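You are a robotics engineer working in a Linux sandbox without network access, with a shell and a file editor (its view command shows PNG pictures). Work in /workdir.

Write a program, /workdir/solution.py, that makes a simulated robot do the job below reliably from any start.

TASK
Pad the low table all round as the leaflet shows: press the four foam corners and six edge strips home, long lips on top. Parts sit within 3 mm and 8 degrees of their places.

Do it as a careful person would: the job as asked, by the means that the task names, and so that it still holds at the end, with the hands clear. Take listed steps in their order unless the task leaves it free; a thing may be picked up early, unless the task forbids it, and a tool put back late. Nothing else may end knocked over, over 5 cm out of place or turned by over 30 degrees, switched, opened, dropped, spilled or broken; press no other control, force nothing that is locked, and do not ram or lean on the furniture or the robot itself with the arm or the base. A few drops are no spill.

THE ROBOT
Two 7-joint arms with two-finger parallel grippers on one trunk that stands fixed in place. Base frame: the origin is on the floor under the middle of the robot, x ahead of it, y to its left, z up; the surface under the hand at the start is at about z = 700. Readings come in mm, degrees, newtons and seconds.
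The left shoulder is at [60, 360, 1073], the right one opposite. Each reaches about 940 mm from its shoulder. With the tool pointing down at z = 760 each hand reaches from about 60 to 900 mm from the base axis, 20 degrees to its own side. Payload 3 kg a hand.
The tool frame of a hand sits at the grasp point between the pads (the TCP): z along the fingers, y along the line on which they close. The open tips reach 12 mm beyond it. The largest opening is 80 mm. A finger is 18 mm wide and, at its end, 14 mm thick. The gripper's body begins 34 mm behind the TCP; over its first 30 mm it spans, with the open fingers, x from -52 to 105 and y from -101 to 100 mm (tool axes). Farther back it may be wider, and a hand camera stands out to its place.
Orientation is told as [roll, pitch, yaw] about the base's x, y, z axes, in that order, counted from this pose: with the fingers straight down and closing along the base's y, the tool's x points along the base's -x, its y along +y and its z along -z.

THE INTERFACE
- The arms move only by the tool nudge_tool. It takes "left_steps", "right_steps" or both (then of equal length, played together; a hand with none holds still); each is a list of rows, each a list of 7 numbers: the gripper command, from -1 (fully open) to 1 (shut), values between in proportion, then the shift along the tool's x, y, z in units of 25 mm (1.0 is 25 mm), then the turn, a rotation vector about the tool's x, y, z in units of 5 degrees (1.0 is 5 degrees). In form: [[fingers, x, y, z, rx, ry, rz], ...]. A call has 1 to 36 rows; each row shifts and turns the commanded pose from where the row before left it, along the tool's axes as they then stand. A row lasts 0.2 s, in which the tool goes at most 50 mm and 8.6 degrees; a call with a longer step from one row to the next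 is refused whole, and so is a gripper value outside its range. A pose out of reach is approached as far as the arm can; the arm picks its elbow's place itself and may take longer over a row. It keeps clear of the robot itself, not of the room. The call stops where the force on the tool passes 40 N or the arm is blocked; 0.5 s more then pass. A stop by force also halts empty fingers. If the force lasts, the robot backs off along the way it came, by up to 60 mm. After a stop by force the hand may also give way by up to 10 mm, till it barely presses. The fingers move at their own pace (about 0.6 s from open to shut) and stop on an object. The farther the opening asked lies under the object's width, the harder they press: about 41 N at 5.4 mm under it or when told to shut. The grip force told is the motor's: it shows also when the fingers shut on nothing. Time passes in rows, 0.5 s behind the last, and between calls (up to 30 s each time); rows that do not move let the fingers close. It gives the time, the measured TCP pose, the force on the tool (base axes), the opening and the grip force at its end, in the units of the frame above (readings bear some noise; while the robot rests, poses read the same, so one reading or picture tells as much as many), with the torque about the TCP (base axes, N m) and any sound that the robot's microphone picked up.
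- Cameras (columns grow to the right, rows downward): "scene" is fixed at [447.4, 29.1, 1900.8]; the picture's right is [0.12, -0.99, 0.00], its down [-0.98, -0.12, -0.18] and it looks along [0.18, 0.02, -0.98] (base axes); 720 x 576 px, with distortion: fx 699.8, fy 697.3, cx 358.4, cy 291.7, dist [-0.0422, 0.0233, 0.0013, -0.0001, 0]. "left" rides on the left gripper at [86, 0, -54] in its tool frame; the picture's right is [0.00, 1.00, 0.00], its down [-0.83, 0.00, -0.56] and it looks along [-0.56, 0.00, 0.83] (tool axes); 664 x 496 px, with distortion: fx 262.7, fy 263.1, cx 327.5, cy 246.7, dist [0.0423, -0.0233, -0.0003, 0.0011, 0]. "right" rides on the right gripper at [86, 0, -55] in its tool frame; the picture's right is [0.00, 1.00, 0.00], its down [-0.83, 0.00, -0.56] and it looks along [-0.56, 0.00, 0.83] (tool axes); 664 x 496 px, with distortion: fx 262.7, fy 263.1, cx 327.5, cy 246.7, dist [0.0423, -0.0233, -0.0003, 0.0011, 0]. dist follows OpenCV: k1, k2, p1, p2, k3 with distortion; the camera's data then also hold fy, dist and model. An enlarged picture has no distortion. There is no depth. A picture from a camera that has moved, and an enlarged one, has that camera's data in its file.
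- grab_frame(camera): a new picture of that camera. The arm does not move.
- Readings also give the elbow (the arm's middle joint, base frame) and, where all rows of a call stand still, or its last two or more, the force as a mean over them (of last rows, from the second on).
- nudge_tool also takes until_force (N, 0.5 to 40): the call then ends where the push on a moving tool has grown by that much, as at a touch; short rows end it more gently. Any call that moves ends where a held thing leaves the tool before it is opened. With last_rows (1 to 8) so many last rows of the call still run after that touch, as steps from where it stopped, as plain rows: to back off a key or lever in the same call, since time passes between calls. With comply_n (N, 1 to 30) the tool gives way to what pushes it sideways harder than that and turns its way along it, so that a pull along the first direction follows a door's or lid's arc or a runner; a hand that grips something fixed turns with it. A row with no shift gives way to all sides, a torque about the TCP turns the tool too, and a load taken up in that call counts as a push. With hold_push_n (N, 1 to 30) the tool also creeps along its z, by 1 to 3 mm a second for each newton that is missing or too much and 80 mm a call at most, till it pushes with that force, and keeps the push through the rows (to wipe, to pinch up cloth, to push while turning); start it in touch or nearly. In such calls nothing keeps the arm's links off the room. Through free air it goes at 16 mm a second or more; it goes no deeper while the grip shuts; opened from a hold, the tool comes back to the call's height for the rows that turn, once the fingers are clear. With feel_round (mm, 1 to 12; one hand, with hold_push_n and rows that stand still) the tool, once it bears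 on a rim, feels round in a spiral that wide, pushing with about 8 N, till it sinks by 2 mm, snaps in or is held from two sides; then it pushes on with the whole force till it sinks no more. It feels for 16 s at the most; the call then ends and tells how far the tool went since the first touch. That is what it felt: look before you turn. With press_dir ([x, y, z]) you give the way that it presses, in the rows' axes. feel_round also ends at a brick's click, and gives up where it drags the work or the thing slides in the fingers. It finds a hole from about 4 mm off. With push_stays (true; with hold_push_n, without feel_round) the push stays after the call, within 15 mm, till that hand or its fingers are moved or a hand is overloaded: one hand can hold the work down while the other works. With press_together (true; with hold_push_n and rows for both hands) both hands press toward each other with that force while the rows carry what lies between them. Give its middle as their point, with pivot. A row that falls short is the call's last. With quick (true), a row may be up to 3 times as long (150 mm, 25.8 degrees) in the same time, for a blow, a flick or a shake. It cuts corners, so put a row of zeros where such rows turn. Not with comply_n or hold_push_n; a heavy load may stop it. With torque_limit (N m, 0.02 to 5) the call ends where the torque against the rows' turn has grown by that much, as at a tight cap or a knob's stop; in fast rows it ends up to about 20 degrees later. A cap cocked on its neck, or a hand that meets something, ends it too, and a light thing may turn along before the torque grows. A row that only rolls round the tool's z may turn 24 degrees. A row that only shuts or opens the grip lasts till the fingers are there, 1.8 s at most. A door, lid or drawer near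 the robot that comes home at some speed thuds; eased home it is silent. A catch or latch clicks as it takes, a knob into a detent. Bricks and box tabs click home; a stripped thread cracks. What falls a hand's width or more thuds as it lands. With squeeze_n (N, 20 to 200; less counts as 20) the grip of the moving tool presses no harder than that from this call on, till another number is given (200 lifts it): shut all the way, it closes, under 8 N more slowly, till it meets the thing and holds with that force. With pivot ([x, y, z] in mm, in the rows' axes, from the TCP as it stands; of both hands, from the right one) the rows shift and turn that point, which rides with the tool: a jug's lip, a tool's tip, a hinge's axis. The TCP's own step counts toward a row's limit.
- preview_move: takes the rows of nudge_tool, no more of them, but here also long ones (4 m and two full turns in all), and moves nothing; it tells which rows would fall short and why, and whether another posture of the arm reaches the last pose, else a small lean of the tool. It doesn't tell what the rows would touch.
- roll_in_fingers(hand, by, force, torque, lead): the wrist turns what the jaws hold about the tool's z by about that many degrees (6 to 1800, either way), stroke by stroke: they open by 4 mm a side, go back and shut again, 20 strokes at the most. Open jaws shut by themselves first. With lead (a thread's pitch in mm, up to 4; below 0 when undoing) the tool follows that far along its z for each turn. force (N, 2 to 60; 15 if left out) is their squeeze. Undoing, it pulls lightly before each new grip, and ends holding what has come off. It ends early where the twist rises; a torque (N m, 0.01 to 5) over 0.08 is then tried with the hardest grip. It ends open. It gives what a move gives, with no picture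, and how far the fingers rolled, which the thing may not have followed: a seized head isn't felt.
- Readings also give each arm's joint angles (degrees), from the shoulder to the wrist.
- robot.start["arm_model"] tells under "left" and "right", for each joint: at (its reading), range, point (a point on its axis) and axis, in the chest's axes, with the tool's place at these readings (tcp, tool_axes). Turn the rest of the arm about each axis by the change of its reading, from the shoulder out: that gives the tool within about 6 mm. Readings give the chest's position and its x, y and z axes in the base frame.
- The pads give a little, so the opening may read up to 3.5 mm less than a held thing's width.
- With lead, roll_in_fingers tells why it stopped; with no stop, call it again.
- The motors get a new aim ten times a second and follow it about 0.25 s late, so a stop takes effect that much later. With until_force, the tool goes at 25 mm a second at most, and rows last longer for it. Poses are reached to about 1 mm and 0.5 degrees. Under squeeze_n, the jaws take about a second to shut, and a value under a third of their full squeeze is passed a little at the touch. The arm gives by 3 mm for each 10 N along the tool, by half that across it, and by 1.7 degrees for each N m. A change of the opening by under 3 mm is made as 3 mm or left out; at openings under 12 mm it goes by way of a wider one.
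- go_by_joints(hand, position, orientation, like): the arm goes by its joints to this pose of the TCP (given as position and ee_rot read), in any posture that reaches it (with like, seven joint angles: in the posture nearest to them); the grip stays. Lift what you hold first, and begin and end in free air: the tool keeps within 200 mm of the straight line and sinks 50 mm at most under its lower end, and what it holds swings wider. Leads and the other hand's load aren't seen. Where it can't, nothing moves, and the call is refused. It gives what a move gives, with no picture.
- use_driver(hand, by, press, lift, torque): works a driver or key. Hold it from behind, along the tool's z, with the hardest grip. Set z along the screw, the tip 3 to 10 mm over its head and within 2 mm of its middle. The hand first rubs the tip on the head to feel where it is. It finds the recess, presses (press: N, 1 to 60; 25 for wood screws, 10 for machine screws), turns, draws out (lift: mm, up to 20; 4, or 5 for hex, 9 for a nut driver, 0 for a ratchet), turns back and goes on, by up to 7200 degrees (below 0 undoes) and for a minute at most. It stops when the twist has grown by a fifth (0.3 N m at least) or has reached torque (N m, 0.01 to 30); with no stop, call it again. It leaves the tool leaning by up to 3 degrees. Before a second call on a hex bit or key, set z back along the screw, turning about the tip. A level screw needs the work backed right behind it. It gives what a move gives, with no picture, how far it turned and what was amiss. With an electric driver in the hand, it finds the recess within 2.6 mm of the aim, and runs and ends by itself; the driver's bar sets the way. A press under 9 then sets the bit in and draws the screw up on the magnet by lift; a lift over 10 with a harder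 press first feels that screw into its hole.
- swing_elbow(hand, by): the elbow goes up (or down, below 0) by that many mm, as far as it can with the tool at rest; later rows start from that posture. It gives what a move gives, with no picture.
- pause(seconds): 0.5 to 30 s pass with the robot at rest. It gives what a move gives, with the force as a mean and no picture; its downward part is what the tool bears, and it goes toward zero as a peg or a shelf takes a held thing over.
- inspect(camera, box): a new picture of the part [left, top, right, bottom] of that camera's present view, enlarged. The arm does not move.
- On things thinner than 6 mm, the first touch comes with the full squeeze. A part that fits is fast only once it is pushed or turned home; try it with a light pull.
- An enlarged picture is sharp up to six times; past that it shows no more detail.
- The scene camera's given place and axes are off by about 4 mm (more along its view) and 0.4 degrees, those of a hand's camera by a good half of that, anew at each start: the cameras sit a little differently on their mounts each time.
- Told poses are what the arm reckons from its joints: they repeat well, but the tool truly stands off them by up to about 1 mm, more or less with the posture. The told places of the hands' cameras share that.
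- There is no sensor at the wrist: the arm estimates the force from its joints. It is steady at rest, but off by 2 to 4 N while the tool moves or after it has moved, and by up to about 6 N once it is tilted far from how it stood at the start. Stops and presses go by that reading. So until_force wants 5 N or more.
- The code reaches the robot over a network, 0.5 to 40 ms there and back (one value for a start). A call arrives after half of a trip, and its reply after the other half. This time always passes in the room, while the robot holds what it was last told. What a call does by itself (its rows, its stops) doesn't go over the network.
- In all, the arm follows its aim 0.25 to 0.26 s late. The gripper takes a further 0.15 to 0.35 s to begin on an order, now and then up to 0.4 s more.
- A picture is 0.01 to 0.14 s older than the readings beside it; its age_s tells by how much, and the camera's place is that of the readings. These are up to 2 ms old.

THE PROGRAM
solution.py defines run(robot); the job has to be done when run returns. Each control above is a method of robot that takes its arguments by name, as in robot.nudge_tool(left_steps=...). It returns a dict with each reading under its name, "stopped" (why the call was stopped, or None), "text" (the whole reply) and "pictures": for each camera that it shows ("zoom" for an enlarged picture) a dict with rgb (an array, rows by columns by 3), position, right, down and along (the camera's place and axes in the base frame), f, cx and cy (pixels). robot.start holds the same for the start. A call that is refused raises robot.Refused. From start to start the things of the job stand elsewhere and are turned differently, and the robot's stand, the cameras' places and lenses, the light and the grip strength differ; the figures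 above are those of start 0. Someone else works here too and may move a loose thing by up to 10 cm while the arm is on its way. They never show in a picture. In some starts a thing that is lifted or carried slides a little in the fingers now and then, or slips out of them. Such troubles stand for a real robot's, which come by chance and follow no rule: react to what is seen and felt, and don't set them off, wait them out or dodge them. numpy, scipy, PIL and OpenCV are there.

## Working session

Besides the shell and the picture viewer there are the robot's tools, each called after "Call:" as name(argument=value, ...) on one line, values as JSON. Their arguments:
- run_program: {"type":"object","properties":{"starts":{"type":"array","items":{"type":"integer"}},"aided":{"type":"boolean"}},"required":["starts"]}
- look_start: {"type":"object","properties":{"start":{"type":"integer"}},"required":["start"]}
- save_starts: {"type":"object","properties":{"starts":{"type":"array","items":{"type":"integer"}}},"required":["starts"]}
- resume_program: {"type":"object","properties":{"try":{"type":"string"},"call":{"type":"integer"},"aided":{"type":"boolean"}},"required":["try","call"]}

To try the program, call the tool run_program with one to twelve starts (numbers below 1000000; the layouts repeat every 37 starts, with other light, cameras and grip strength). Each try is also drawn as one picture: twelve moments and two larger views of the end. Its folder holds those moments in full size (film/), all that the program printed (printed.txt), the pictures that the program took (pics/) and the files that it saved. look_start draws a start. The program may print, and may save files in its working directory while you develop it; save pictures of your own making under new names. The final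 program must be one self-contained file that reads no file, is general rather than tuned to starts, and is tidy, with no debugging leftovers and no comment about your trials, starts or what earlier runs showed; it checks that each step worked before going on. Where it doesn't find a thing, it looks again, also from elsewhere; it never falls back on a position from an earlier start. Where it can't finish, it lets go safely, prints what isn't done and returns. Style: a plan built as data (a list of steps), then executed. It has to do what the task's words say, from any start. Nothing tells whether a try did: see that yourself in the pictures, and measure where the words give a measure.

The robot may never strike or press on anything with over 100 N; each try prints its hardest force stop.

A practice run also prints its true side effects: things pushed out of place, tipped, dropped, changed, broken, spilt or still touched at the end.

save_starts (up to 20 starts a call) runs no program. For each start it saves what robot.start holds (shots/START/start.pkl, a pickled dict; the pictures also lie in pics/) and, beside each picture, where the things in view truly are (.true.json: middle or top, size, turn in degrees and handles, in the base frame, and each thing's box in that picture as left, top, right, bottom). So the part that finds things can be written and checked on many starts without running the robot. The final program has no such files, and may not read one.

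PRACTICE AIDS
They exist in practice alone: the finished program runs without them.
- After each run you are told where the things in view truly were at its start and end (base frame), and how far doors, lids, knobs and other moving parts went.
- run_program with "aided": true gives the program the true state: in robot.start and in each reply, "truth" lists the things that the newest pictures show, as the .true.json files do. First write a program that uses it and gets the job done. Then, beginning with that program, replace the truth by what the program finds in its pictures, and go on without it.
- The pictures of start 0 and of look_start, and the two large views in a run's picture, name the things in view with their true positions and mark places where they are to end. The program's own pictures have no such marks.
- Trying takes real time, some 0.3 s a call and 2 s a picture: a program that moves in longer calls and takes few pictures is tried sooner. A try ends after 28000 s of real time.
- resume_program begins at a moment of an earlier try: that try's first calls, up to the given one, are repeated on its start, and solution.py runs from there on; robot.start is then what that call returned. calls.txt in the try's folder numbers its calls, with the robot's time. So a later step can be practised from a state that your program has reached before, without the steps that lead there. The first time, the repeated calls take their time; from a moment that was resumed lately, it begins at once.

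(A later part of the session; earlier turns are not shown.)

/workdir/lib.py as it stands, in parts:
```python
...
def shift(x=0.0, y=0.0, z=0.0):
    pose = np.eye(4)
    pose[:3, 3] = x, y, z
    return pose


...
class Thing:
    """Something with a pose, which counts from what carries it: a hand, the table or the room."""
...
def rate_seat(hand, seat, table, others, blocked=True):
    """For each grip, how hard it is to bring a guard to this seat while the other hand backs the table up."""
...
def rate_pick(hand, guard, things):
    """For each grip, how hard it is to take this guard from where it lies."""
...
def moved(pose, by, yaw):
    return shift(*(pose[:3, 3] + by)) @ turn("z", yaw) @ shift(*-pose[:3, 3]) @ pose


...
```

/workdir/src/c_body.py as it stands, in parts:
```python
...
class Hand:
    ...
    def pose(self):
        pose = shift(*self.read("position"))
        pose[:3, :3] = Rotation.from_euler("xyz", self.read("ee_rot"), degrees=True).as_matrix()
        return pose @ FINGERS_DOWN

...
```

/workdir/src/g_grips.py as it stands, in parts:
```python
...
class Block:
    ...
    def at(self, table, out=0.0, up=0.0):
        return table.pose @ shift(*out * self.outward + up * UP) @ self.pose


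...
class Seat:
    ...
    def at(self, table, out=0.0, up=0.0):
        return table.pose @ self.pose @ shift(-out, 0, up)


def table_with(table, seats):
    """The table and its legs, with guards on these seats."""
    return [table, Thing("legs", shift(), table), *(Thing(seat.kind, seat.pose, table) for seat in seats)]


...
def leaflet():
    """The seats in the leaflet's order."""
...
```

```bash
cd /workdir; cat > t30.py <<'EOF'
from off import *
import sys
np.set_printoptions(precision=1,suppress=True,linewidth=250)
seats=leaflet()
for s,mv in ((30,(-125,-124,12)),(10,(-95,0,12))):
    tb,G,b=layout(s); tb.pose=moved(tb.pose,(*mv[:2],0),mv[2])
    F=[Thing('leaflet',shift(G[4].pose[0,3]+80,G[0].pose[1,3]-335,715))]
    T=table_with(tb,seats[:9])+F
    for g in G:
        for h in b.hands:
            a,c=rate_pick(h,g,T),rate_pick(h,g,T+G)
            if np.isfinite(a).any(): print(s,g.kind,g.pose[:2,3],h.name,'free',{k:round(v,1) for k,v in enumerate(a) if v<9},'\n      now',{k:round(v,1) for k,v in enumerate(c) if v<9})
    for k,seat in enumerate(seats):
        for h in b.hands:
            a=rate_seat(h,seat,tb,F)
            if np.isfinite(a).any(): print('  seat',k,seat.at(tb)[:2,3],h.name,{k:round(v,1) for k,v in enumerate(a) if v<9})
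EOF
python3 t30.py | sed 's/np.float64//g;s/[()]//g;s/: /:/g;s/, / /g'
```

```text
30 strip [711. 515.] left free {0:2.1 1:1.2 2:1.0 3:1.0 4:1.8 5:1.8 6:2.5 7:2.5 8:1.3 9:0.4 10:0.1 11:0.1 12:0.9 13:0.9 14:1.6 15:1.6 17:1.1 18:0.9 19:0.9 20:1.6 21:1.7 22:3.0 23:3.0} 
      now {0:3.2 2:2.1 3:2.1 5:2.9}
30 strip [ 711. -155.] left free {1:1.5 3:1.9 6:3.7 11:0.6 19:1.2} 
      now {1:2.3 3:2.5}
30 strip [ 711. -155.] right free {0:1.2 2:1.0 4:1.8 5:1.8 6:2.5 7:2.5 8:0.4 10:0.1 12:0.9 13:0.9 14:1.6 15:1.6 16:1.2 18:0.8 20:1.6 21:1.8 22:3.0 23:3.1} 
      now {0:2.4 2:1.6 4:2.5 5:2.9}
30 strip [783. 515.] left free {0:1.9 1:1.2 2:1.0 3:1.0 4:1.8 5:1.8 6:2.5 7:2.5 8:1.1 9:0.4 10:0.1 11:0.1 12:0.9 13:0.9 14:1.6 15:1.6 16:1.7 17:1.1 18:0.8 19:0.8 20:1.6 21:1.6 22:3.0 23:3.0} 
      now {0:2.3 1:1.7 2:1.1 3:1.1 4:2.2 5:2.2 10:1.3 11:1.3}
30 strip [ 783. -155.] right free {0:1.2 2:1.0 3:1.9 4:1.8 5:1.8 6:2.6 7:2.5 8:0.4 10:0.1 12:0.9 13:0.9 14:1.6 15:1.6 16:1.1 18:0.8 20:1.6 21:1.6 22:3.0 23:3.0} 
      now {0:1.7 2:1.1 3:2.0 4:2.2 5:2.2 10:1.3}
30 strip [855. 515.] left free {0:1.6 1:1.6 2:1.2 3:1.2 4:2.1 5:1.9 8:0.9 9:0.6 10:0.2 11:0.2 12:1.1 13:0.9 14:2.2 15:1.8 16:1.8 17:1.2 18:0.8 19:0.8 20:1.7 21:1.6 22:3.3 23:3.1} 
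      now {0:2.0 1:2.0 2:1.3 3:1.3 4:2.5 5:2.3 10:1.4 11:1.4}
30 strip [ 855. -155.] right free {0:1.5 2:1.3 3:1.8 4:2.5 5:2.0 7:2.8 8:0.5 10:0.3 11:1.0 12:1.3 13:1.0 15:1.8 16:1.1 18:0.9 20:1.8 21:1.6 22:3.8 23:3.1} 
      now {0:1.9 2:1.5 3:1.9 4:2.9 5:2.4 10:1.5 11:2.2}
30 corner [617. 455.] left free {0:0.6 1:1.6 2:1.9 3:0.6 4:0.5 5:1.5 6:1.5 7:0.5 8:0.8 9:1.8 10:1.8 11:0.8 14:2.5 15:1.5 16:0.3 17:1.3 18:1.5 19:0.3 20:0.2 21:1.2 22:1.2 23:0.2 24:0.4 25:1.5 26:1.4 27:0.4 30:2.2 31:1.2} 
      now {0:1.2 1:1.8 2:2.1 3:0.6 4:0.9 5:1.5 6:1.9 7:0.5 8:0.9 9:1.8 10:2.5 11:0.8 15:1.5 17:1.6 19:0.3 21:1.2 23:0.2 25:1.5 27:0.4 31:1.2}
30 corner [617. 549.] left free {0:0.6 1:1.7 2:1.7 3:0.6 4:0.5 5:1.6 6:1.5 7:0.5 8:0.8 9:2.0 10:1.8 11:0.8 12:1.5 13:3.4 14:2.5 15:1.5 16:0.3 17:1.3 18:1.3 19:0.3 20:0.2 21:1.2 22:1.2 23:0.2 24:0.4 25:1.5 26:1.4 27:0.4 28:1.2 30:2.2 31:1.2} 
      now {0:1.2 1:2.0 2:2.2 3:1.2 4:0.9 5:1.9 6:1.9 7:0.9 8:1.5 9:2.8 10:2.5 11:1.1 15:1.7}
30 corner [ 617. -106.] left free {0:0.6 1:2.1 3:0.6 4:0.6 5:1.6 7:0.6 8:1.7 9:1.8 14:3.1 16:0.4 17:2.1 19:0.3 20:0.4 21:1.4 23:0.4 25:1.4 30:2.5} 
      now {0:1.2 1:2.4 3:1.2 4:1.0 5:2.0 7:1.0 8:2.4 9:2.5}
30 corner [ 617. -106.] right free {1:1.6 2:1.6 3:0.6 4:1.4 5:1.5 6:1.5 7:0.5 8:0.9 9:1.8 10:1.8 11:0.8 12:1.5 14:2.5 15:1.5 17:1.4 18:1.3 19:0.3 20:0.9 21:1.3 22:1.2 23:0.2 24:0.5 25:1.4 26:1.4 27:0.4 28:1.2 30:2.2 31:1.2} 
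      now {1:1.9 2:2.2 3:1.2 4:1.6 5:1.9 6:1.9 7:0.9 8:1.6 9:2.5 10:2.5 11:1.0 15:1.7}
30 corner [ 617. -204.] left free {9:2.5 13:2.7 29:2.5} 
      now {9:2.5 13:2.7 29:2.5}
30 corner [ 617. -204.] right free {0:1.6 1:1.8 2:1.6 3:0.6 4:1.0 5:1.8 6:1.5 7:0.5 8:0.8 9:2.0 10:1.8 11:0.8 12:1.5 13:3.5 14:2.5 15:1.5 16:1.1 17:1.7 18:1.3 19:0.3 20:0.5 21:1.8 22:1.2 23:0.2 24:0.4 25:2.2 26:1.4 27:0.4 28:1.2 30:2.2 31:1.2} 
      now {0:2.1 1:1.9 2:2.0 3:0.6 4:1.3 5:1.8 6:1.9 7:0.5 8:1.0 9:2.0 10:2.5 11:0.8 12:2.1 13:3.5 15:1.5 17:2.1 19:0.3 21:1.8 23:0.2 25:2.2 27:0.4 31:1.2}
  seat 0 [343.9 204.5] left {13:1.3 14:1.4 29:1.3 30:1.4}
  seat 1 [694.7 285.5] left {0:0.0 1:0.0 2:0.0 4:0.0 5:0.0 6:0.0 7:0.7 8:0.0 9:0.0 10:0.0 11:0.2 12:0.2 13:0.0 14:0.1 15:0.0 16:0.0 17:0.0 18:0.1 19:1.0 20:0.0 21:0.0 22:0.1 23:0.6 24:0.0 25:0.0 26:0.2 27:0.2 28:0.1 29:0.0 30:0.2 31:0.0}
  seat 2 [449.1 238.5] left {1:0.2 2:0.6 3:0.6 4:0.2 6:0.0 9:0.6 10:0.6 12:0.2 14:0.0 18:0.6 20:0.2 22:0.0}
  seat 3 [585.3 269.9] left {2:0.0 3:0.3 4:0.0 6:0.0 10:0.0 11:0.8 12:0.0 14:0.0 18:0.0 20:0.0 22:0.1}
  seat 4 [393.3  -9.5] right {0:0.0 1:0.4 2:0.4 4:0.2 5:0.2 6:0.2 8:0.5 9:0.0 10:0.0 11:0.4 12:0.9 13:0.0 14:0.0 15:0.3 16:0.0 17:0.5 18:0.4 20:0.2 21:0.3 22:0.2 24:0.9 25:0.1 26:0.0 27:0.5 29:0.0 30:0.0 31:0.3}
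  seat 5 [744.1  71.5] right {3:1.5 9:1.2 13:1.0 19:1.4 25:1.2 29:1.0}
  seat 6 [359.4  95.4] right {2:0.0 4:0.9 6:2.0 10:0.0 12:0.3 14:0.9 18:0.0 20:0.0 22:0.6}
  seat 7 [728.6 180.6] left {2:0.5 5:0.7 7:0.3 13:0.9 15:0.4 23:0.6}
  seat 8 [502.7   6.1] right {0:0.3 2:0.3 3:0.2 4:0.6 5:0.2 6:0.7 7:0.2 8:0.4 10:0.7 11:0.2 13:0.2 15:0.2 16:0.9 19:0.2 21:0.2 23:0.2}
  seat 9 [638.9  37.5] right {2:0.1 3:0.0 4:0.1 5:0.0 6:0.1 7:0.6 10:0.2 11:0.0 12:0.5 13:0.0 14:0.5 15:0.5 18:0.5 19:0.0 21:0.0 23:0.4}
10 strip [761. 515.] left free {0:2.0 1:1.2 2:1.0 3:1.0 4:1.8 5:1.8 6:2.5 7:2.5 8:1.1 9:0.4 10:0.1 11:0.1 12:0.9 13:0.9 14:1.6 15:1.6 16:1.5 17:1.1 18:0.8 19:0.8 20:1.6 21:1.6 22:3.0 23:3.0} 
      now {0:3.1 2:2.1 3:2.1 5:2.9}
10 strip [ 761. -155.] left free {14:2.6 17:1.9 22:3.6} 
      now {}
10 strip [ 761. -155.] right free {0:1.2 2:1.0 3:2.0 4:1.8 5:1.8 6:2.5 7:2.5 8:0.4 10:0.1 12:0.9 13:0.9 14:1.6 15:1.6 16:1.1 18:0.8 20:1.6 21:1.6 22:3.0 23:3.0} 
      now {0:2.4 2:1.6 3:2.4 4:2.5 5:2.9}
10 strip [833. 515.] left free {0:1.7 1:1.4 2:1.0 3:1.0 4:1.9 5:1.8 6:2.9 7:2.6 8:1.0 9:0.4 10:0.1 11:0.1 12:0.9 13:0.9 14:1.8 15:1.6 16:1.8 17:1.1 18:0.8 19:0.8 20:1.6 21:1.6 22:3.1 23:3.0} 
      now {0:2.1 1:1.8 2:1.2 3:1.2 4:2.3 5:2.2 10:1.3 11:1.3}
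10 strip [ 833. -155.] right free {0:1.3 2:1.1 3:1.8 4:2.0 5:1.8 6:3.4 7:2.6 8:0.4 10:0.1 11:1.0 12:1.0 13:0.9 14:2.1 15:1.7 16:1.1 18:0.8 20:1.6 21:1.6 22:3.3 23:3.0} 
      now {0:1.7 2:1.2 3:1.9 4:2.4 5:2.2 10:1.3 11:2.2}
10 strip [905. 515.] left free {16:1.7 18:1.5 19:1.5 21:2.2 23:3.8} 
      now {}
10 corner [667. 455.] left free {0:0.6 1:1.6 2:1.8 3:0.6 4:0.5 5:1.5 6:1.5 7:0.5 8:0.8 9:1.8 10:1.8 11:0.8 14:2.5 15:1.5 16:0.3 17:1.3 18:1.4 19:0.3 20:0.2 21:1.2 22:1.2 23:0.2 24:0.4 25:1.4 26:1.4 27:0.4 30:2.2 31:1.2} 
      now {0:1.2 1:1.8 2:2.0 3:0.6 4:0.9 5:1.5 6:1.9 7:0.5 8:0.9 9:1.8 10:2.5 11:0.8 15:1.5 17:1.6 19:0.3 21:1.2 23:0.2 25:1.4 27:0.4 31:1.2}
10 corner [667. 549.] left free {0:0.6 1:1.8 2:1.6 3:0.6 4:0.5 5:1.6 6:1.5 7:0.5 8:0.8 9:1.9 10:1.8 11:0.8 12:1.5 13:3.1 14:2.5 15:1.6 16:0.3 17:1.3 18:1.3 19:0.3 20:0.2 21:1.2 22:1.2 23:0.2 24:0.4 25:1.4 26:1.4 27:0.4 28:1.2 29:2.9 30:2.2 31:1.2} 
      now {0:1.2 1:2.0 2:2.2 3:1.2 4:0.9 5:1.9 6:1.9 7:0.9 8:1.5 9:2.7 10:2.5 11:1.1 15:1.8}
10 corner [ 667. -106.] left free {0:1.0 3:0.8 5:2.4 7:1.4 9:1.9 13:2.5 14:3.5 16:1.0 19:0.6 25:1.6 29:2.2} 
      now {0:1.6 3:1.4 5:2.8 7:1.8 9:2.6}
10 corner [ 667. -106.] right free {1:1.6 2:1.6 3:0.6 4:1.3 5:1.5 6:1.5 7:0.5 8:1.0 9:1.8 10:1.8 11:0.8 12:1.5 13:2.9 14:3.3 15:1.7 17:1.3 18:1.3 19:0.3 20:0.8 21:1.3 22:1.2 23:0.2 24:0.5 25:1.4 26:1.4 27:0.4 28:1.2 29:2.7 31:1.3} 
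      now {1:1.9 2:2.2 3:1.2 4:1.6 5:1.9 6:1.9 7:0.9 8:1.6 9:2.5 10:2.5 11:1.0 15:1.9}
10 corner [ 667. -204.] right free {0:1.5 1:1.7 2:1.6 3:0.6 4:0.9 5:1.7 6:1.5 7:0.5 8:0.8 9:1.9 10:1.8 11:0.8 12:1.5 13:3.1 14:2.5 15:1.5 16:1.1 17:1.6 18:1.3 19:0.3 20:0.5 21:1.6 22:1.2 23:0.2 24:0.4 25:2.0 26:1.4 27:0.4 28:1.2 29:2.9 30:2.2 31:1.2} 
      now {0:2.0 1:1.9 2:2.0 3:0.6 4:1.2 5:1.7 6:1.9 7:0.5 8:1.0 9:1.9 10:2.5 11:0.8 12:2.1 13:3.1 15:1.5 17:2.0 19:0.3 21:1.6 23:0.2 25:2.0 27:0.4 29:2.9 31:1.2}
  seat 0 [742.3  56. ] right {3:0.7 9:0.6 12:1.4 13:0.5 19:0.7 21:1.3 23:1.3 25:0.6 29:0.5}
  seat 1 [383.1  30.9] right {0:0.0 1:0.2 2:0.2 4:0.1 5:0.1 6:0.1 8:0.3 9:0.0 10:0.0 12:0.4 13:0.0 14:0.0 16:0.0 17:0.3 18:0.3 19:0.7 20:0.1 21:0.1 22:0.1 24:0.4 25:0.0 26:0.0 28:0.9 29:0.0 30:0.0}
  seat 2 [633.   38.9] right {1:0.0 2:0.0 3:0.0 4:0.0 5:0.0 6:0.1 7:0.2 9:0.1 10:0.0 11:0.0 12:0.1 13:0.0 14:0.2 15:0.2 17:0.3 18:0.3 19:0.0 20:0.8 21:0.0 22:0.4 23:0.2}
  seat 3 [493.6  29.2] right {2:0.1 3:0.1 4:0.1 5:0.1 6:0.6 7:0.1 10:0.2 11:0.1 12:0.4 13:0.1 14:0.9 15:0.1 18:0.8 19:0.1 20:0.6 21:0.1 23:0.2}
  seat 4 [726.9 275.1] left {0:0.0 1:0.0 2:0.1 3:0.7 4:0.0 5:0.0 6:0.1 7:0.3 8:0.1 9:0.0 10:0.2 11:0.0 13:0.0 14:0.2 15:0.0 16:0.0 17:0.0 18:0.2 19:0.6 20:0.0 21:0.0 22:0.3 23:0.3 24:0.1 25:0.1 26:0.5 27:0.1 29:0.1 30:0.8 31:0.0}
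  seat 5 [367.7 250. ] left {13:1.0 29:1.0}
  seat 6 [744.  166.2] left {5:1.2 7:0.6 15:1.0}
  seat 7 [366.  139.8] right {2:1.1 3:1.5 5:0.9 7:0.7 10:0.7 11:0.8 12:2.0 13:0.2 18:0.2 19:0.2 20:1.3 21:0.0}
  seat 8 [616.4 276.8] left {0:0.0 2:0.0 3:0.7 4:0.0 6:0.0 8:0.1 10:0.0 12:0.0 14:0.0 16:0.3 18:0.0 20:0.0 22:0.1}
  seat 9 [477.  267.1] left {2:0.3 4:0.0 6:0.0 10:0.3 12:0.0 14:0.0 18:0.2 20:0.0 22:0.1}
```

```bash
cd /workdir; ls; wc -l src/*; cat mk.sh; cat ed.py; cat t12.py; cat t30.py
```

```text
base.py
body.py
br.sh
dev.py
e1.py
e2.py
e3.py
e4.py
ed.py
hook.py
inhand.sh
last.sh
lib.py
mk.sh
off.py
pics
res.py
restore.py
runs
shots
show.sh
solution.py
src
src_025
src_027
start0
t1.py
t10.py
t11.py
t12.py
t13.py
t14.py
t15.py
t16.py
t17.py
t18.py
t19.py
t2.py
t20.py
t21.py
t22.py
t23.py
t24.py
t25.py
t26.py
t27.py
t28.py
t29.py
t3.py
t30.py
t4.py
t5.py
t6.py
t7.py
t8.py
t9.py
tools.py
x1.py
x2.py
x3.py
x4.py
   78 src/a_geometry.py
  137 src/b_arms.py
  141 src/c_body.py
  114 src/d_things.py
  237 src/e_sight.py
   41 src/ee_search.py
   91 src/f_routes.py
  124 src/g_grips.py
  157 src/h_choices.py
   92 src/i_room.py
  477 src/j_job.py
 1689 total
#!/bin/bash
# usage: mk.sh [extra files]  -> lib.py from src, solution.py = lib + extras
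cd /workdir; cat src/*.py > lib.py; cat lib.py "$@" > solution.py; python3 -c "import ast;ast.parse(open('solution.py').read())"
def sub(f,a,b,n=1):
    s=open(f).read(); assert a in s,(f,a); open(f,'w').write(s.replace(a,b,n))
def cut(f,a,b,new):
    s=open(f).read(); i=s.index(a); j=s.index(b,i) if b else len(s); open(f,'w').write(s[:i]+new+s[j:])
A,B,C,D,E,EE,F,G,H,I,J=['src/'+n+'.py' for n in 'a_geometry b_arms c_body d_things e_sight ee_search f_routes g_grips h_choices i_room j_job'.split()]
from off import *
import time,sys
seats=leaflet(); print([len(s.blocks) for s in seats])
for s in map(int,sys.argv[1:]):
    tb,G,b=layout(s); t0=time.time(); p0=tb.pose
    F=[Thing('leaflet',shift(G[4].pose[0,3]+80,G[0].pose[1,3]-335,715))]
    tb.pose=best_work_place(b.hands,seats,G,tb,F); t1=time.time()
    out=[]
    for k,seat in enumerate(seats):
        T=[tb,Thing('legs',shift(),tb)]+F+[Thing(x.kind,x.pose,tb) for x in seats[:k]]
        P={(h,g):rate_pick(h,g,T) for h in b.hands for g in G}; Pn={(h,g):rate_pick(h,g,T+G) for h in b.hands for g in G if g.kind==seat.kind}
        c,h,g,grip=share_out(b.hands,seats[k:],G,tb,F,lambda se,h,g:(Pn if se is seat else P)[h,g])[0]
        if c>100: out.append('FAIL'); break
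        G.remove(g)
        work=[seat.at(tb,o,u)@grip.pose for o,u in((0,0),(40,0),(40,80))]
        ch=rate_blocks(b.other(h),seat.blocks,h.arm.reach(work)[0],tb,T).max(0).min()
        out.append(f'{h.name[0]}{GRIPS[seat.kind].index(grip)}:{c:.1f}/{ch:.1f}')
    print(s,p0[:2,3],round(heading(p0[:,0])),'move',np.round((tb.pose-p0)[:2,3]),round(wrap(heading(tb.pose[:,0])-heading(p0[:,0]))),' '.join(out),round(t1-t0),round(time.time()-t1),flush=True)
from off import *
import sys
np.set_printoptions(precision=1,suppress=True,linewidth=250)
seats=leaflet()
for s,mv in ((30,(-125,-124,12)),(10,(-95,0,12))):
    tb,G,b=layout(s); tb.pose=moved(tb.pose,(*mv[:2],0),mv[2])
    F=[Thing('leaflet',shift(G[4].pose[0,3]+80,G[0].pose[1,3]-335,715))]
    T=table_with(tb,seats[:9])+F
    for g in G:
        for h in b.hands:
            a,c=rate_pick(h,g,T),rate_pick(h,g,T+G)
            if np.isfinite(a).any(): print(s,g.kind,g.pose[:2,3],h.name,'free',{k:round(v,1) for k,v in enumerate(a) if v<9},'\n      now',{k:round(v,1) for k,v in enumerate(c) if v<9})
    for k,seat in enumerate(seats):
        for h in b.hands:
            a=rate_seat(h,seat,tb,F)
            if np.isfinite(a).any(): print('  seat',k,seat.at(tb)[:2,3],h.name,{k:round(v,1) for k,v in enumerate(a) if v<9})
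```

```bash
cd /workdir; cat src/a_geometry.py src/b_arms.py src/c_body.py src/d_things.py
```

```text
"""Pads a low table with four foam corners and six foam edge strips.

Lengths are in mm, angles in degrees, forces in N; poses are 4 x 4 matrices.
A guard's frame has its origin in the middle of its bounding box, x towards
the mouth of its slot and z towards its long lip.  The table's frame lies in
the middle of its top, x along the long sides and z up.
"""
import itertools
from dataclasses import dataclass, field

import cv2
import numpy as np
from scipy.optimize import least_squares, linear_sum_assignment
from scipy.spatial import ConvexHull
from scipy.spatial.distance import cdist
from scipy.spatial.transform import Rotation

UP = np.array([0.0, 0.0, 1.0])


# ---------------------------------------------------------------- poses

def shift(x=0.0, y=0.0, z=0.0):
    pose = np.eye(4)
    pose[:3, 3] = x, y, z
    return pose


def turn(axis, degrees):
    if isinstance(axis, str):
        axis = np.eye(3)["xyz".index(axis)]
    pose = np.eye(4)
    pose[:3, :3] = Rotation.from_rotvec(np.radians(degrees) * unit(axis)).as_matrix()
    return pose


def twist(step):
    """The pose of a shift (mm) followed by a rotation vector (radians)."""
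    pose = shift(*step[:3])
    pose[:3, :3] = Rotation.from_rotvec(step[3:6]).as_matrix()
    return pose


def untwist(pose):
    return np.r_[pose[:3, 3], Rotation.from_matrix(pose[:3, :3]).as_rotvec()]


def inverse(pose):
    back = np.eye(4)
    back[:3, :3] = pose[:3, :3].T
    back[:3, 3] = -pose[:3, :3].T @ pose[:3, 3]
    return back


def apply(pose, points):
    return np.asarray(points, float) @ pose[:3, :3].T + pose[:3, 3]


def unit(vector):
    vector = np.asarray(vector, float)
    return vector / np.maximum(np.linalg.norm(vector, axis=-1, keepdims=True), 1e-9)


def gap(a, b):
    """How far two poses lie apart, in mm and in degrees."""
    step = untwist(inverse(a) @ b)
    return np.linalg.norm(step[:3]), np.degrees(np.linalg.norm(step[3:]))


def heading(vector):
    return np.degrees(np.arctan2(vector[1], vector[0]))


def wrap(degrees):
    return (degrees + 180.0) % 360.0 - 180.0


FINGERS_DOWN = turn("y", 180)


# ---------------------------------------------------------------- the arms and what they may hit

FINGERTIP = 12.0


def box_points(low, high, spacing):
    """Points spread over the faces of a box."""
    axes = [np.linspace(a, b, int(np.ceil((b - a) / spacing)) + 1) for a, b in zip(low, high)]
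    grid = np.array(list(itertools.product(*axes)))
    return grid[(np.isclose(grid, low) | np.isclose(grid, high)).any(axis=1)]


def beads(start, end, radius):
    """Spheres (x, y, z, radius) along a line."""
    count = int(np.ceil(np.linalg.norm(np.subtract(end, start)) / (0.7 * radius))) + 1
    return np.c_[np.linspace(start, end, count), np.full(count, radius)]


def hand_shell():
    """Points on the gripper's body and on its camera, in the tool frame."""
    return np.vstack([box_points((-14, -102, -60), (14, 102, -34), 15),
                      box_points((-31, -102, -100), (31, 102, -60), 21),
                      box_points((-52, -16, -100), (-31, 16, -50), 17),
                      box_points((68, -16, -76), (105, 16, -34), 15),
                      box_points((31, -10, -115), (70, 10, -65), 20)])


def finger_shell(opening):
    """Points on both fingers, in the tool frame."""
    half = opening / 2
    finger = np.vstack([box_points((-9, half, -6), (9, half + 14, FINGERTIP), 9),
                        box_points((-10, half + 8, -34), (10, half + 26, -20), 10)])
    return np.vstack([finger, finger * (1, -1, 1)])


HAND_SHELL = hand_shell()
HAND_BEADS = np.vstack([beads((0, -76, -67), (0, 76, -67), 40), beads((-30, 0, -75), (-30, 0, -76), 30),
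                        beads((86, 0, -54), (45, 0, -100), 27), beads((0, -18, -12), (0, 18, -12), 28),
                        beads((0, 0, -125), (0, 0, -255), 52)])


class Arm:
    """Kinematics and a bead model of one arm; the methods take many postures at once."""

    def __init__(self, start, name):
        model = start["arm_model"][name]
        chest = shift(*start["chest position"])
        chest[:3, :3] = np.array(start["chest axes"]).T
        self.side = 1 if name == "left" else -1
        self.zero = np.radians(model["at"])
        self.low, self.high = np.radians(model["range"]).T
        self.points = apply(chest, model["point"])
        self.axes = unit(np.array(model["axis"]) @ chest[:3, :3].T)
        self.tool = shift(*model["tcp"])
        self.tool[:3, :3] = Rotation.from_matrix(np.array(model["tool_axes"]).T).as_matrix()
        self.tool = chest @ self.tool
        self.links, self.beads = self.make_beads()

    def make_beads(self):
        shoulder, _, upper, elbow, wrist, _, _ = self.points
        forearm = unit(self.axes[4] * np.sign(self.axes[4] @ (wrist - elbow)))
        inward = -self.side * self.axes[5]
        flange = apply(self.tool, (0, 0, -207))
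        grip = turn("z", 45 * self.side)
        handle = beads(apply(grip, (40, 0, -125)), apply(grip, (75, 0, -125)), 30)
        hand = np.vstack([HAND_BEADS, handle])
        groups = [(2, beads(shoulder, upper, 68)),
                  (3, beads(elbow - 50 * self.axes[3], elbow + 50 * self.axes[3], 66)),
                  (4, beads(wrist - 340 * forearm, wrist - 210 * forearm, 62)),
                  (4, beads(wrist - 190 * forearm + 45 * inward, wrist - 60 * forearm + 88 * inward, 40)),
                  (4, beads(wrist + 75 * inward, wrist + 10 * inward, 56)),
                  (5, beads(wrist, flange, 56)),
                  (6, np.c_[apply(self.tool, hand[:, :3]), hand[:, 3]])]
        return np.concatenate([[link] * len(group) for link, group in groups]), np.vstack([g for _, g in groups])

    def frames(self, joints):
        """How each link has moved from the model's posture."""
        turned = np.atleast_2d(joints) - self.zero
        steps = np.zeros(turned.shape + (4, 4))
        rotations = Rotation.from_rotvec((turned[..., None] * self.axes).reshape(-1, 3)).as_matrix()
        steps[..., :3, :3] = rotations.reshape(turned.shape + (3, 3))
        steps[..., :3, 3] = self.points - np.einsum("njab,jb->nja", steps[..., :3, :3], self.points)
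        steps[..., 3, 3] = 1
        for joint in range(1, 7):
            steps[:, joint] = steps[:, joint - 1] @ steps[:, joint]
        return steps

    def spheres(self, joints):
        frames = self.frames(joints)[:, self.links]
        return np.einsum("nbij,bj->nbi", frames[..., :3, :3], self.beads[:, :3]) + frames[..., :3, 3]

    def solve(self, poses, joints, rounds=25, elbow_up=1.0):
        """Postures near the given ones for these tool poses, and whether they get there."""
        poses = np.asarray(poses).reshape(-1, 4, 4)
        joints = np.array(np.broadcast_to(joints, (len(poses), 7)))
        for _ in range(rounds):
            frames = self.frames(joints)
            tools = frames[:, 6] @ self.tool
            spin = Rotation.from_matrix(poses[:, :3, :3] @ tools[:, :3, :3].transpose(0, 2, 1)).as_rotvec()
            error = np.c_[(poses[:, :3, 3] - tools[:, :3, 3]) / 300, spin]
            axes = np.einsum("njab,jb->nja", frames[..., :3, :3], self.axes)
            points = np.einsum("njab,jb->nja", frames[..., :3, :3], self.points) + frames[..., :3, 3]
            columns = np.concatenate([np.cross(axes, tools[:, None, :3, 3] - points) / 300, axes], axis=2)
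            jacobian = columns.transpose(0, 2, 1)
            back = columns @ np.linalg.inv(jacobian @ columns + 1e-3 * np.eye(6))
            pull = 0.2 * self.comfort(joints, elbow_up)
            step = pull + np.einsum("nij,nj->ni", back, error - np.einsum("nij,nj->ni", jacobian, pull))
            step /= np.maximum(1, np.abs(step).max(axis=1, keepdims=True) / 0.4)
            joints = np.clip(joints + step, self.low, self.high)
        return joints, np.linalg.norm(error, axis=1) < 0.008

    def reach(self, poses):
        """Postures for these tool poses, and how awkward each is: 0 at ease, 1 at a limit, inf out of reach."""
        poses = np.asarray(poses).reshape(-1, 4, 4)
        joints = np.tile(np.radians([0, 30, 0, 105, 0, 45, -45.0]), (len(poses), 1))
        way = poses[:, :3, 3] - self.points[0]
        joints[:, 0] = np.arctan2(way[:, 1], way[:, 0]) * self.axes[0, 2]
        frames = self.frames(joints)[:, 6]
        spin = poses[:, :3, :3] @ (frames @ self.tool)[:, :3, :3].transpose(0, 2, 1)
        joints[:, 6] += np.einsum("ni,ni->n", Rotation.from_matrix(spin).as_rotvec(), frames[:, :3, :3] @ self.axes[6])
        joints, there = self.solve(poses, np.clip(joints, self.low, self.high))
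        stretch = (80 - np.degrees(joints[:, 3])) / 42
        strain = np.maximum.reduce([stretch, (35 - self.slack(joints)) / 27, np.zeros(len(poses))]) ** 2
        return joints, np.where(there & (strain <= 1), strain, np.inf)

    def comfort(self, joints, elbow_up):
        """The way in which the arm would like its joints to go: elbow up, away from the stops."""
        margin = np.radians(15)
        pull = np.maximum(self.low + margin - joints, 0) - np.maximum(joints - self.high + margin, 0)
        pull[:, 2] -= elbow_up * joints[:, 2]
        return 2 * pull

    def slack(self, joints):
        """The least room that any joint has left, in degrees."""
        return np.degrees(np.minimum(joints - self.low, self.high - joints).min(axis=-1))


# ---------------------------------------------------------------- moving

class Trouble(Exception):
    """A step has not gone as planned."""


def between(a, b, share):
    """The pose that lies this share of the straight way from a to b."""
    return a @ twist(share * untwist(inverse(a) @ b))


def divide(poses, step, degrees):
    """The way through the poses, after the first one, cut into short pieces."""
    way = []
    for a, b in zip(poses, poses[1:]):
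        length, angle = gap(a, b)
        count = int(max(1, np.ceil(length / step), np.ceil(angle / degrees)))
        way += [between(a, b, (k + 1) / count) for k in range(count)]
    return way


def raised(pose, by):
    return shift(z=by) @ pose


class Body:
    """The robot's controls and its newest readings."""

    def __init__(self, robot):
        self.robot = robot
        self.reading = robot.start
        self.sounds = []
        self.last_stop = None
        self.hands = [Hand(self, "left"), Hand(self, "right")]

    def call(self, control, **arguments):
        try:
            self.reading = {**self.reading, **getattr(self.robot, control)(**arguments)}
        except self.robot.Refused as refusal:
            raise Trouble(f"{control} was refused: {refusal}") from refusal
        self.sounds += [line for line in self.reading["text"].splitlines() if line.startswith("heard")]
        self.last_stop = self.reading["stopped"] or self.last_stop
        return self.reading

    def play(self, ways, **options):
        """Takes the hands along equally long ways; tells whether they got to the end."""
        rows = {f"{hand.name}_steps": hand.rows(way) for hand, way in ways.items()}
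        for first in range(0, max(map(len, rows.values())), 36):
            piece = {name: steps[first:first + 36] for name, steps in rows.items()}
            if self.call("nudge_tool", **piece, **options)["stopped"]:
                return False
        return True

    def wait(self, seconds):
        self.call("pause", seconds=seconds)

    def other(self, hand):
        return self.hands[hand is self.hands[0]]


class Hand:
    def __init__(self, body, name):
        self.body, self.name = body, name
        self.arm = Arm(body.reading, name)
        self.asked = float(np.clip(self.opening, 0, 80))
        self.squeezing = False

    def read(self, what):
        return np.array(self.body.reading[f"{self.name}_{what}"], float)

    @property
    def pose(self):
        pose = shift(*self.read("position"))
        pose[:3, :3] = Rotation.from_euler("xyz", self.read("ee_rot"), degrees=True).as_matrix()
        return pose @ FINGERS_DOWN

    @property
    def joints(self):
        return np.radians(self.read("joint angles"))

    @property
    def force(self):
        return self.read("ft_force")

    @property
    def opening(self):
        return float(self.read("opening"))

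    def rows(self, way):
        steps = [untwist(inverse(a) @ b) for a, b in zip([self.pose] + way, way)]
        return [[1 - self.asked / 40, *map(float, s[:3] / 25), *map(float, np.degrees(s[3:]) / 5)] for s in steps]

    def lost_hold(self):
        """Whether squeezing fingers feel nothing; squashed foam lets the force flicker, so it is read more than once."""
        for _ in range(3):
            if not self.squeezing or self.read("gripper_force") > 0.9:
                return False
            self.body.wait(0.5)
        return True

    def follow(self, way, **options):
        """Goes along the way, and on after a stop for a load that has only stirred in the fingers."""
        for _ in range(5):
            if self.body.play({self: way}, **options):
                return True
            if "left the tool" not in self.body.last_stop or self.lost_hold():
                break
            reached = int(np.argmin([sum(gap(self.pose, pose)) for pose in way]))
            way = divide([self.pose, way[reached]], 20, 6) + way[reached + 1:]
        return False

    def go(self, *poses, step=30, **options):
        return self.follow(divide([self.pose, *poses], step, 8), **options)

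    def settle(self, pose, **options):
        """Takes out the last millimetre that the arm's joints leave."""
        for _ in range(4):
            length, angle = gap(self.pose, pose)
            if length < 0.4 and angle < 0.4 or not self.go(between(self.pose, pose, 0.8), **options):
                break

    def go_by_joints(self, pose, joints):
        angles = Rotation.from_matrix((pose @ inverse(FINGERS_DOWN))[:3, :3]).as_euler("xyz", degrees=True)
        return not self.body.call("go_by_joints", hand=self.name, position=pose[:3, 3].tolist(),
                                  orientation=angles.tolist(), like=np.degrees(joints).tolist())["stopped"]

    def open_to(self, width):
        self.asked, self.squeezing = float(np.clip(width, 0, 80)), False
        self.body.play({self: [self.pose]}, squeeze_n=20)

    def squeeze_to(self, width):
        """Shuts the fingers and waits until the foam has given way."""
        self.open_to(width)
        self.squeezing = True
        for _ in range(6):
            before = self.opening
            self.body.wait(0.5)
            if abs(self.opening - before) < 0.3 and self.opening < width + 4:
                break


# ---------------------------------------------------------------- the things of the job

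class Solid:
    """A union of convex pieces, each given by its corners."""

    def __init__(self, *pieces):
        hulls = [ConvexHull(piece) for piece in pieces]
        planes = [np.unique(hull.equations.round(4), axis=0) for hull in hulls]
        self.planes = np.array([np.resize(each, (max(map(len, planes)), 4)) for each in planes], np.float32)
        self.points = np.vstack([hull.points[hull.vertices] for hull in hulls])
        self.low, self.high = self.points.min(axis=0), self.points.max(axis=0)
        edges = [(hull.points[np.delete(hull.simplices[a], k)], hull.equations[[a, b]])
                 for hull in hulls for (a, k), b in np.ndenumerate(hull.neighbors)
                 if a < b and hull.equations[a, :3] @ hull.equations[b, :3] < 0.99999]
        self.edges, self.sides = map(np.array, zip(*edges))

    def hit(self, eye, rays):
        """How far along each ray the solid begins, and its normal there."""
        depth, normals = np.full(len(rays), np.inf), np.zeros((len(rays), 3))
        with np.errstate(divide="ignore", invalid="ignore"):
            ends = np.stack([(self.low - eye) / rays, (self.high - eye) / rays])
            near = np.flatnonzero(np.maximum(ends.min(axis=0).max(axis=1), 0) < ends.max(axis=0).min(axis=1))
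            slopes = np.tensordot(rays[near].astype(np.float32), self.planes[..., :3], (1, 2))
            crossings = -(self.planes @ np.append(eye, 1).astype(np.float32)) / slopes
        entries = np.where(slopes < 0, crossings, -np.inf)
        inside = entries.max(axis=2)
        inside[(inside > np.where(slopes > 0, crossings, np.inf).min(axis=2)) | (inside < 0)] = np.inf
        piece, each = inside.argmin(axis=1), np.arange(len(near))
        depth[near] = inside[each, piece]
        normals[near] = self.planes[piece, entries[each, piece].argmax(axis=1), :3]
        return depth, normals

    def distance(self, points):
        """About how far each point lies outside."""
        far = np.linalg.norm(np.maximum(np.maximum(self.low - points, points - self.high), 0), axis=-1)
        near = far < 15
        inside = np.tensordot(points[near], self.planes[..., :3], (1, 2)) + self.planes[..., 3]
        far[near] = np.maximum(inside.max(axis=2).min(axis=1), np.where(far[near] > 0, far[near], -np.inf))
        return far

    def outline(self, eye):
        """The edges on the pieces' outlines as seen from the eye, and the way out of the piece at each."""
        facing = self.sides @ np.append(eye, 1) > 0
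        chosen = facing[:, 0] != facing[:, 1]
        return self.edges[chosen], self.sides[chosen, :, :3].sum(axis=1)


# The section of the foam as three convex pieces; the first number grows towards the mouth.
SECTION = [[(-16.5, 5.9), (-14.3, 9.9), (-12.0, 12.8), (-9.8, 14.5), (-7.0, 15.9), (-3.7, 16.8), (0.3, 17.2),
            (4.2, 17.0), (8.5, 16.4), (12.4, 15.1), (16.5, 12.3), (17.2, 10.2), (15.9, 8.1), (13.8, 6.5), (8.6, 5.9)],
           [(-16.5, 5.9), (-17.2, 0.0), (-16.7, -5.9), (-6.5, -5.9), (-6.5, 5.9)],
           [(-16.7, -5.9), (-16.0, -9.6), (-14.2, -13.5), (-12.5, -16.1), (-10.4, -17.2), (2.1, -17.2), (3.6, -16.1),
            (5.0, -14.1), (5.7, -11.1), (5.0, -8.8), (3.3, -7.0), (1.0, -5.9)]]
FOAM = 34.4
STRIP_LENGTH, LEG_LENGTH = 139.0, 66.0
CORNER_TIP = -37.7
TOP_SIZE, TOP_ROUNDING = np.array([391.0, 250.5, 11.6]), 13.0
TABLE_HEIGHT = 146.0


def corner_piece(section, leg):
    """One convex piece of one leg, from its end face round to the mitre."""
    bend, points = 10.9, []
    for u, z in section:
        inset = u + FOAM / 2
        points.append((LEG_LENGTH, inset, z))
        if inset >= bend:
            points.append((inset, inset, z))
        else:
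            points += [(bend - (bend - inset) * np.sin(a), bend - (bend - inset) * np.cos(a), z)
                       for a in np.radians([0, 22.5, 45])]
    return apply(shift(CORNER_TIP) @ turn("z", 45), np.array(points) * (1, -1, 1)) * (1, leg, 1)


def table_top():
    arc = np.radians(np.linspace(0, 90, 5))
    quarter = TOP_SIZE[:2] / 2 - TOP_ROUNDING + TOP_ROUNDING * np.c_[np.cos(arc), np.sin(arc)]
    quarter = np.c_[quarter, np.full(5, TOP_SIZE[2] / 2)]
    return Solid(np.vstack([quarter * signs for signs in itertools.product((1, -1), repeat=3)]))


SOLIDS = {"strip": Solid(*[[(u, y * STRIP_LENGTH / 2, z) for u, z in piece for y in (1, -1)] for piece in SECTION]),
          "corner": Solid(*[corner_piece(piece, leg) for piece in SECTION for leg in (1, -1)]),
          "table": table_top(),
          "legs": Solid(box_points((-150, -85, TOP_SIZE[2] / 2 - TABLE_HEIGHT), (150, 85, 0), 300)),
          "leaflet": Solid([(x, y, z) for x, z in ((0, 0), (300, 0), (170, 260)) for y in (-220, 220)]),
          "floor": Solid(box_points((300, -2000, -100), (2000, 2000, 0), 4000))}


@dataclass(eq=False)
class Thing:
    """Something with a pose, which counts from what carries it: a hand, the table or the room."""
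    kind: str
    pose: np.ndarray
    carrier: object = None
    grip: object = None

    @property
    def colour(self):
        return {"table": "yellow", "strip": "pink", "corner": "pink"}.get(self.kind)

    @property
    def solid(self):
        return SOLIDS[self.kind]

    @property
    def upright(self):
        return self.place[2, 2] > 0.9

    @property
    def place(self):
        return self.pose if self.carrier is None else self.carrier.pose @ self.pose
```

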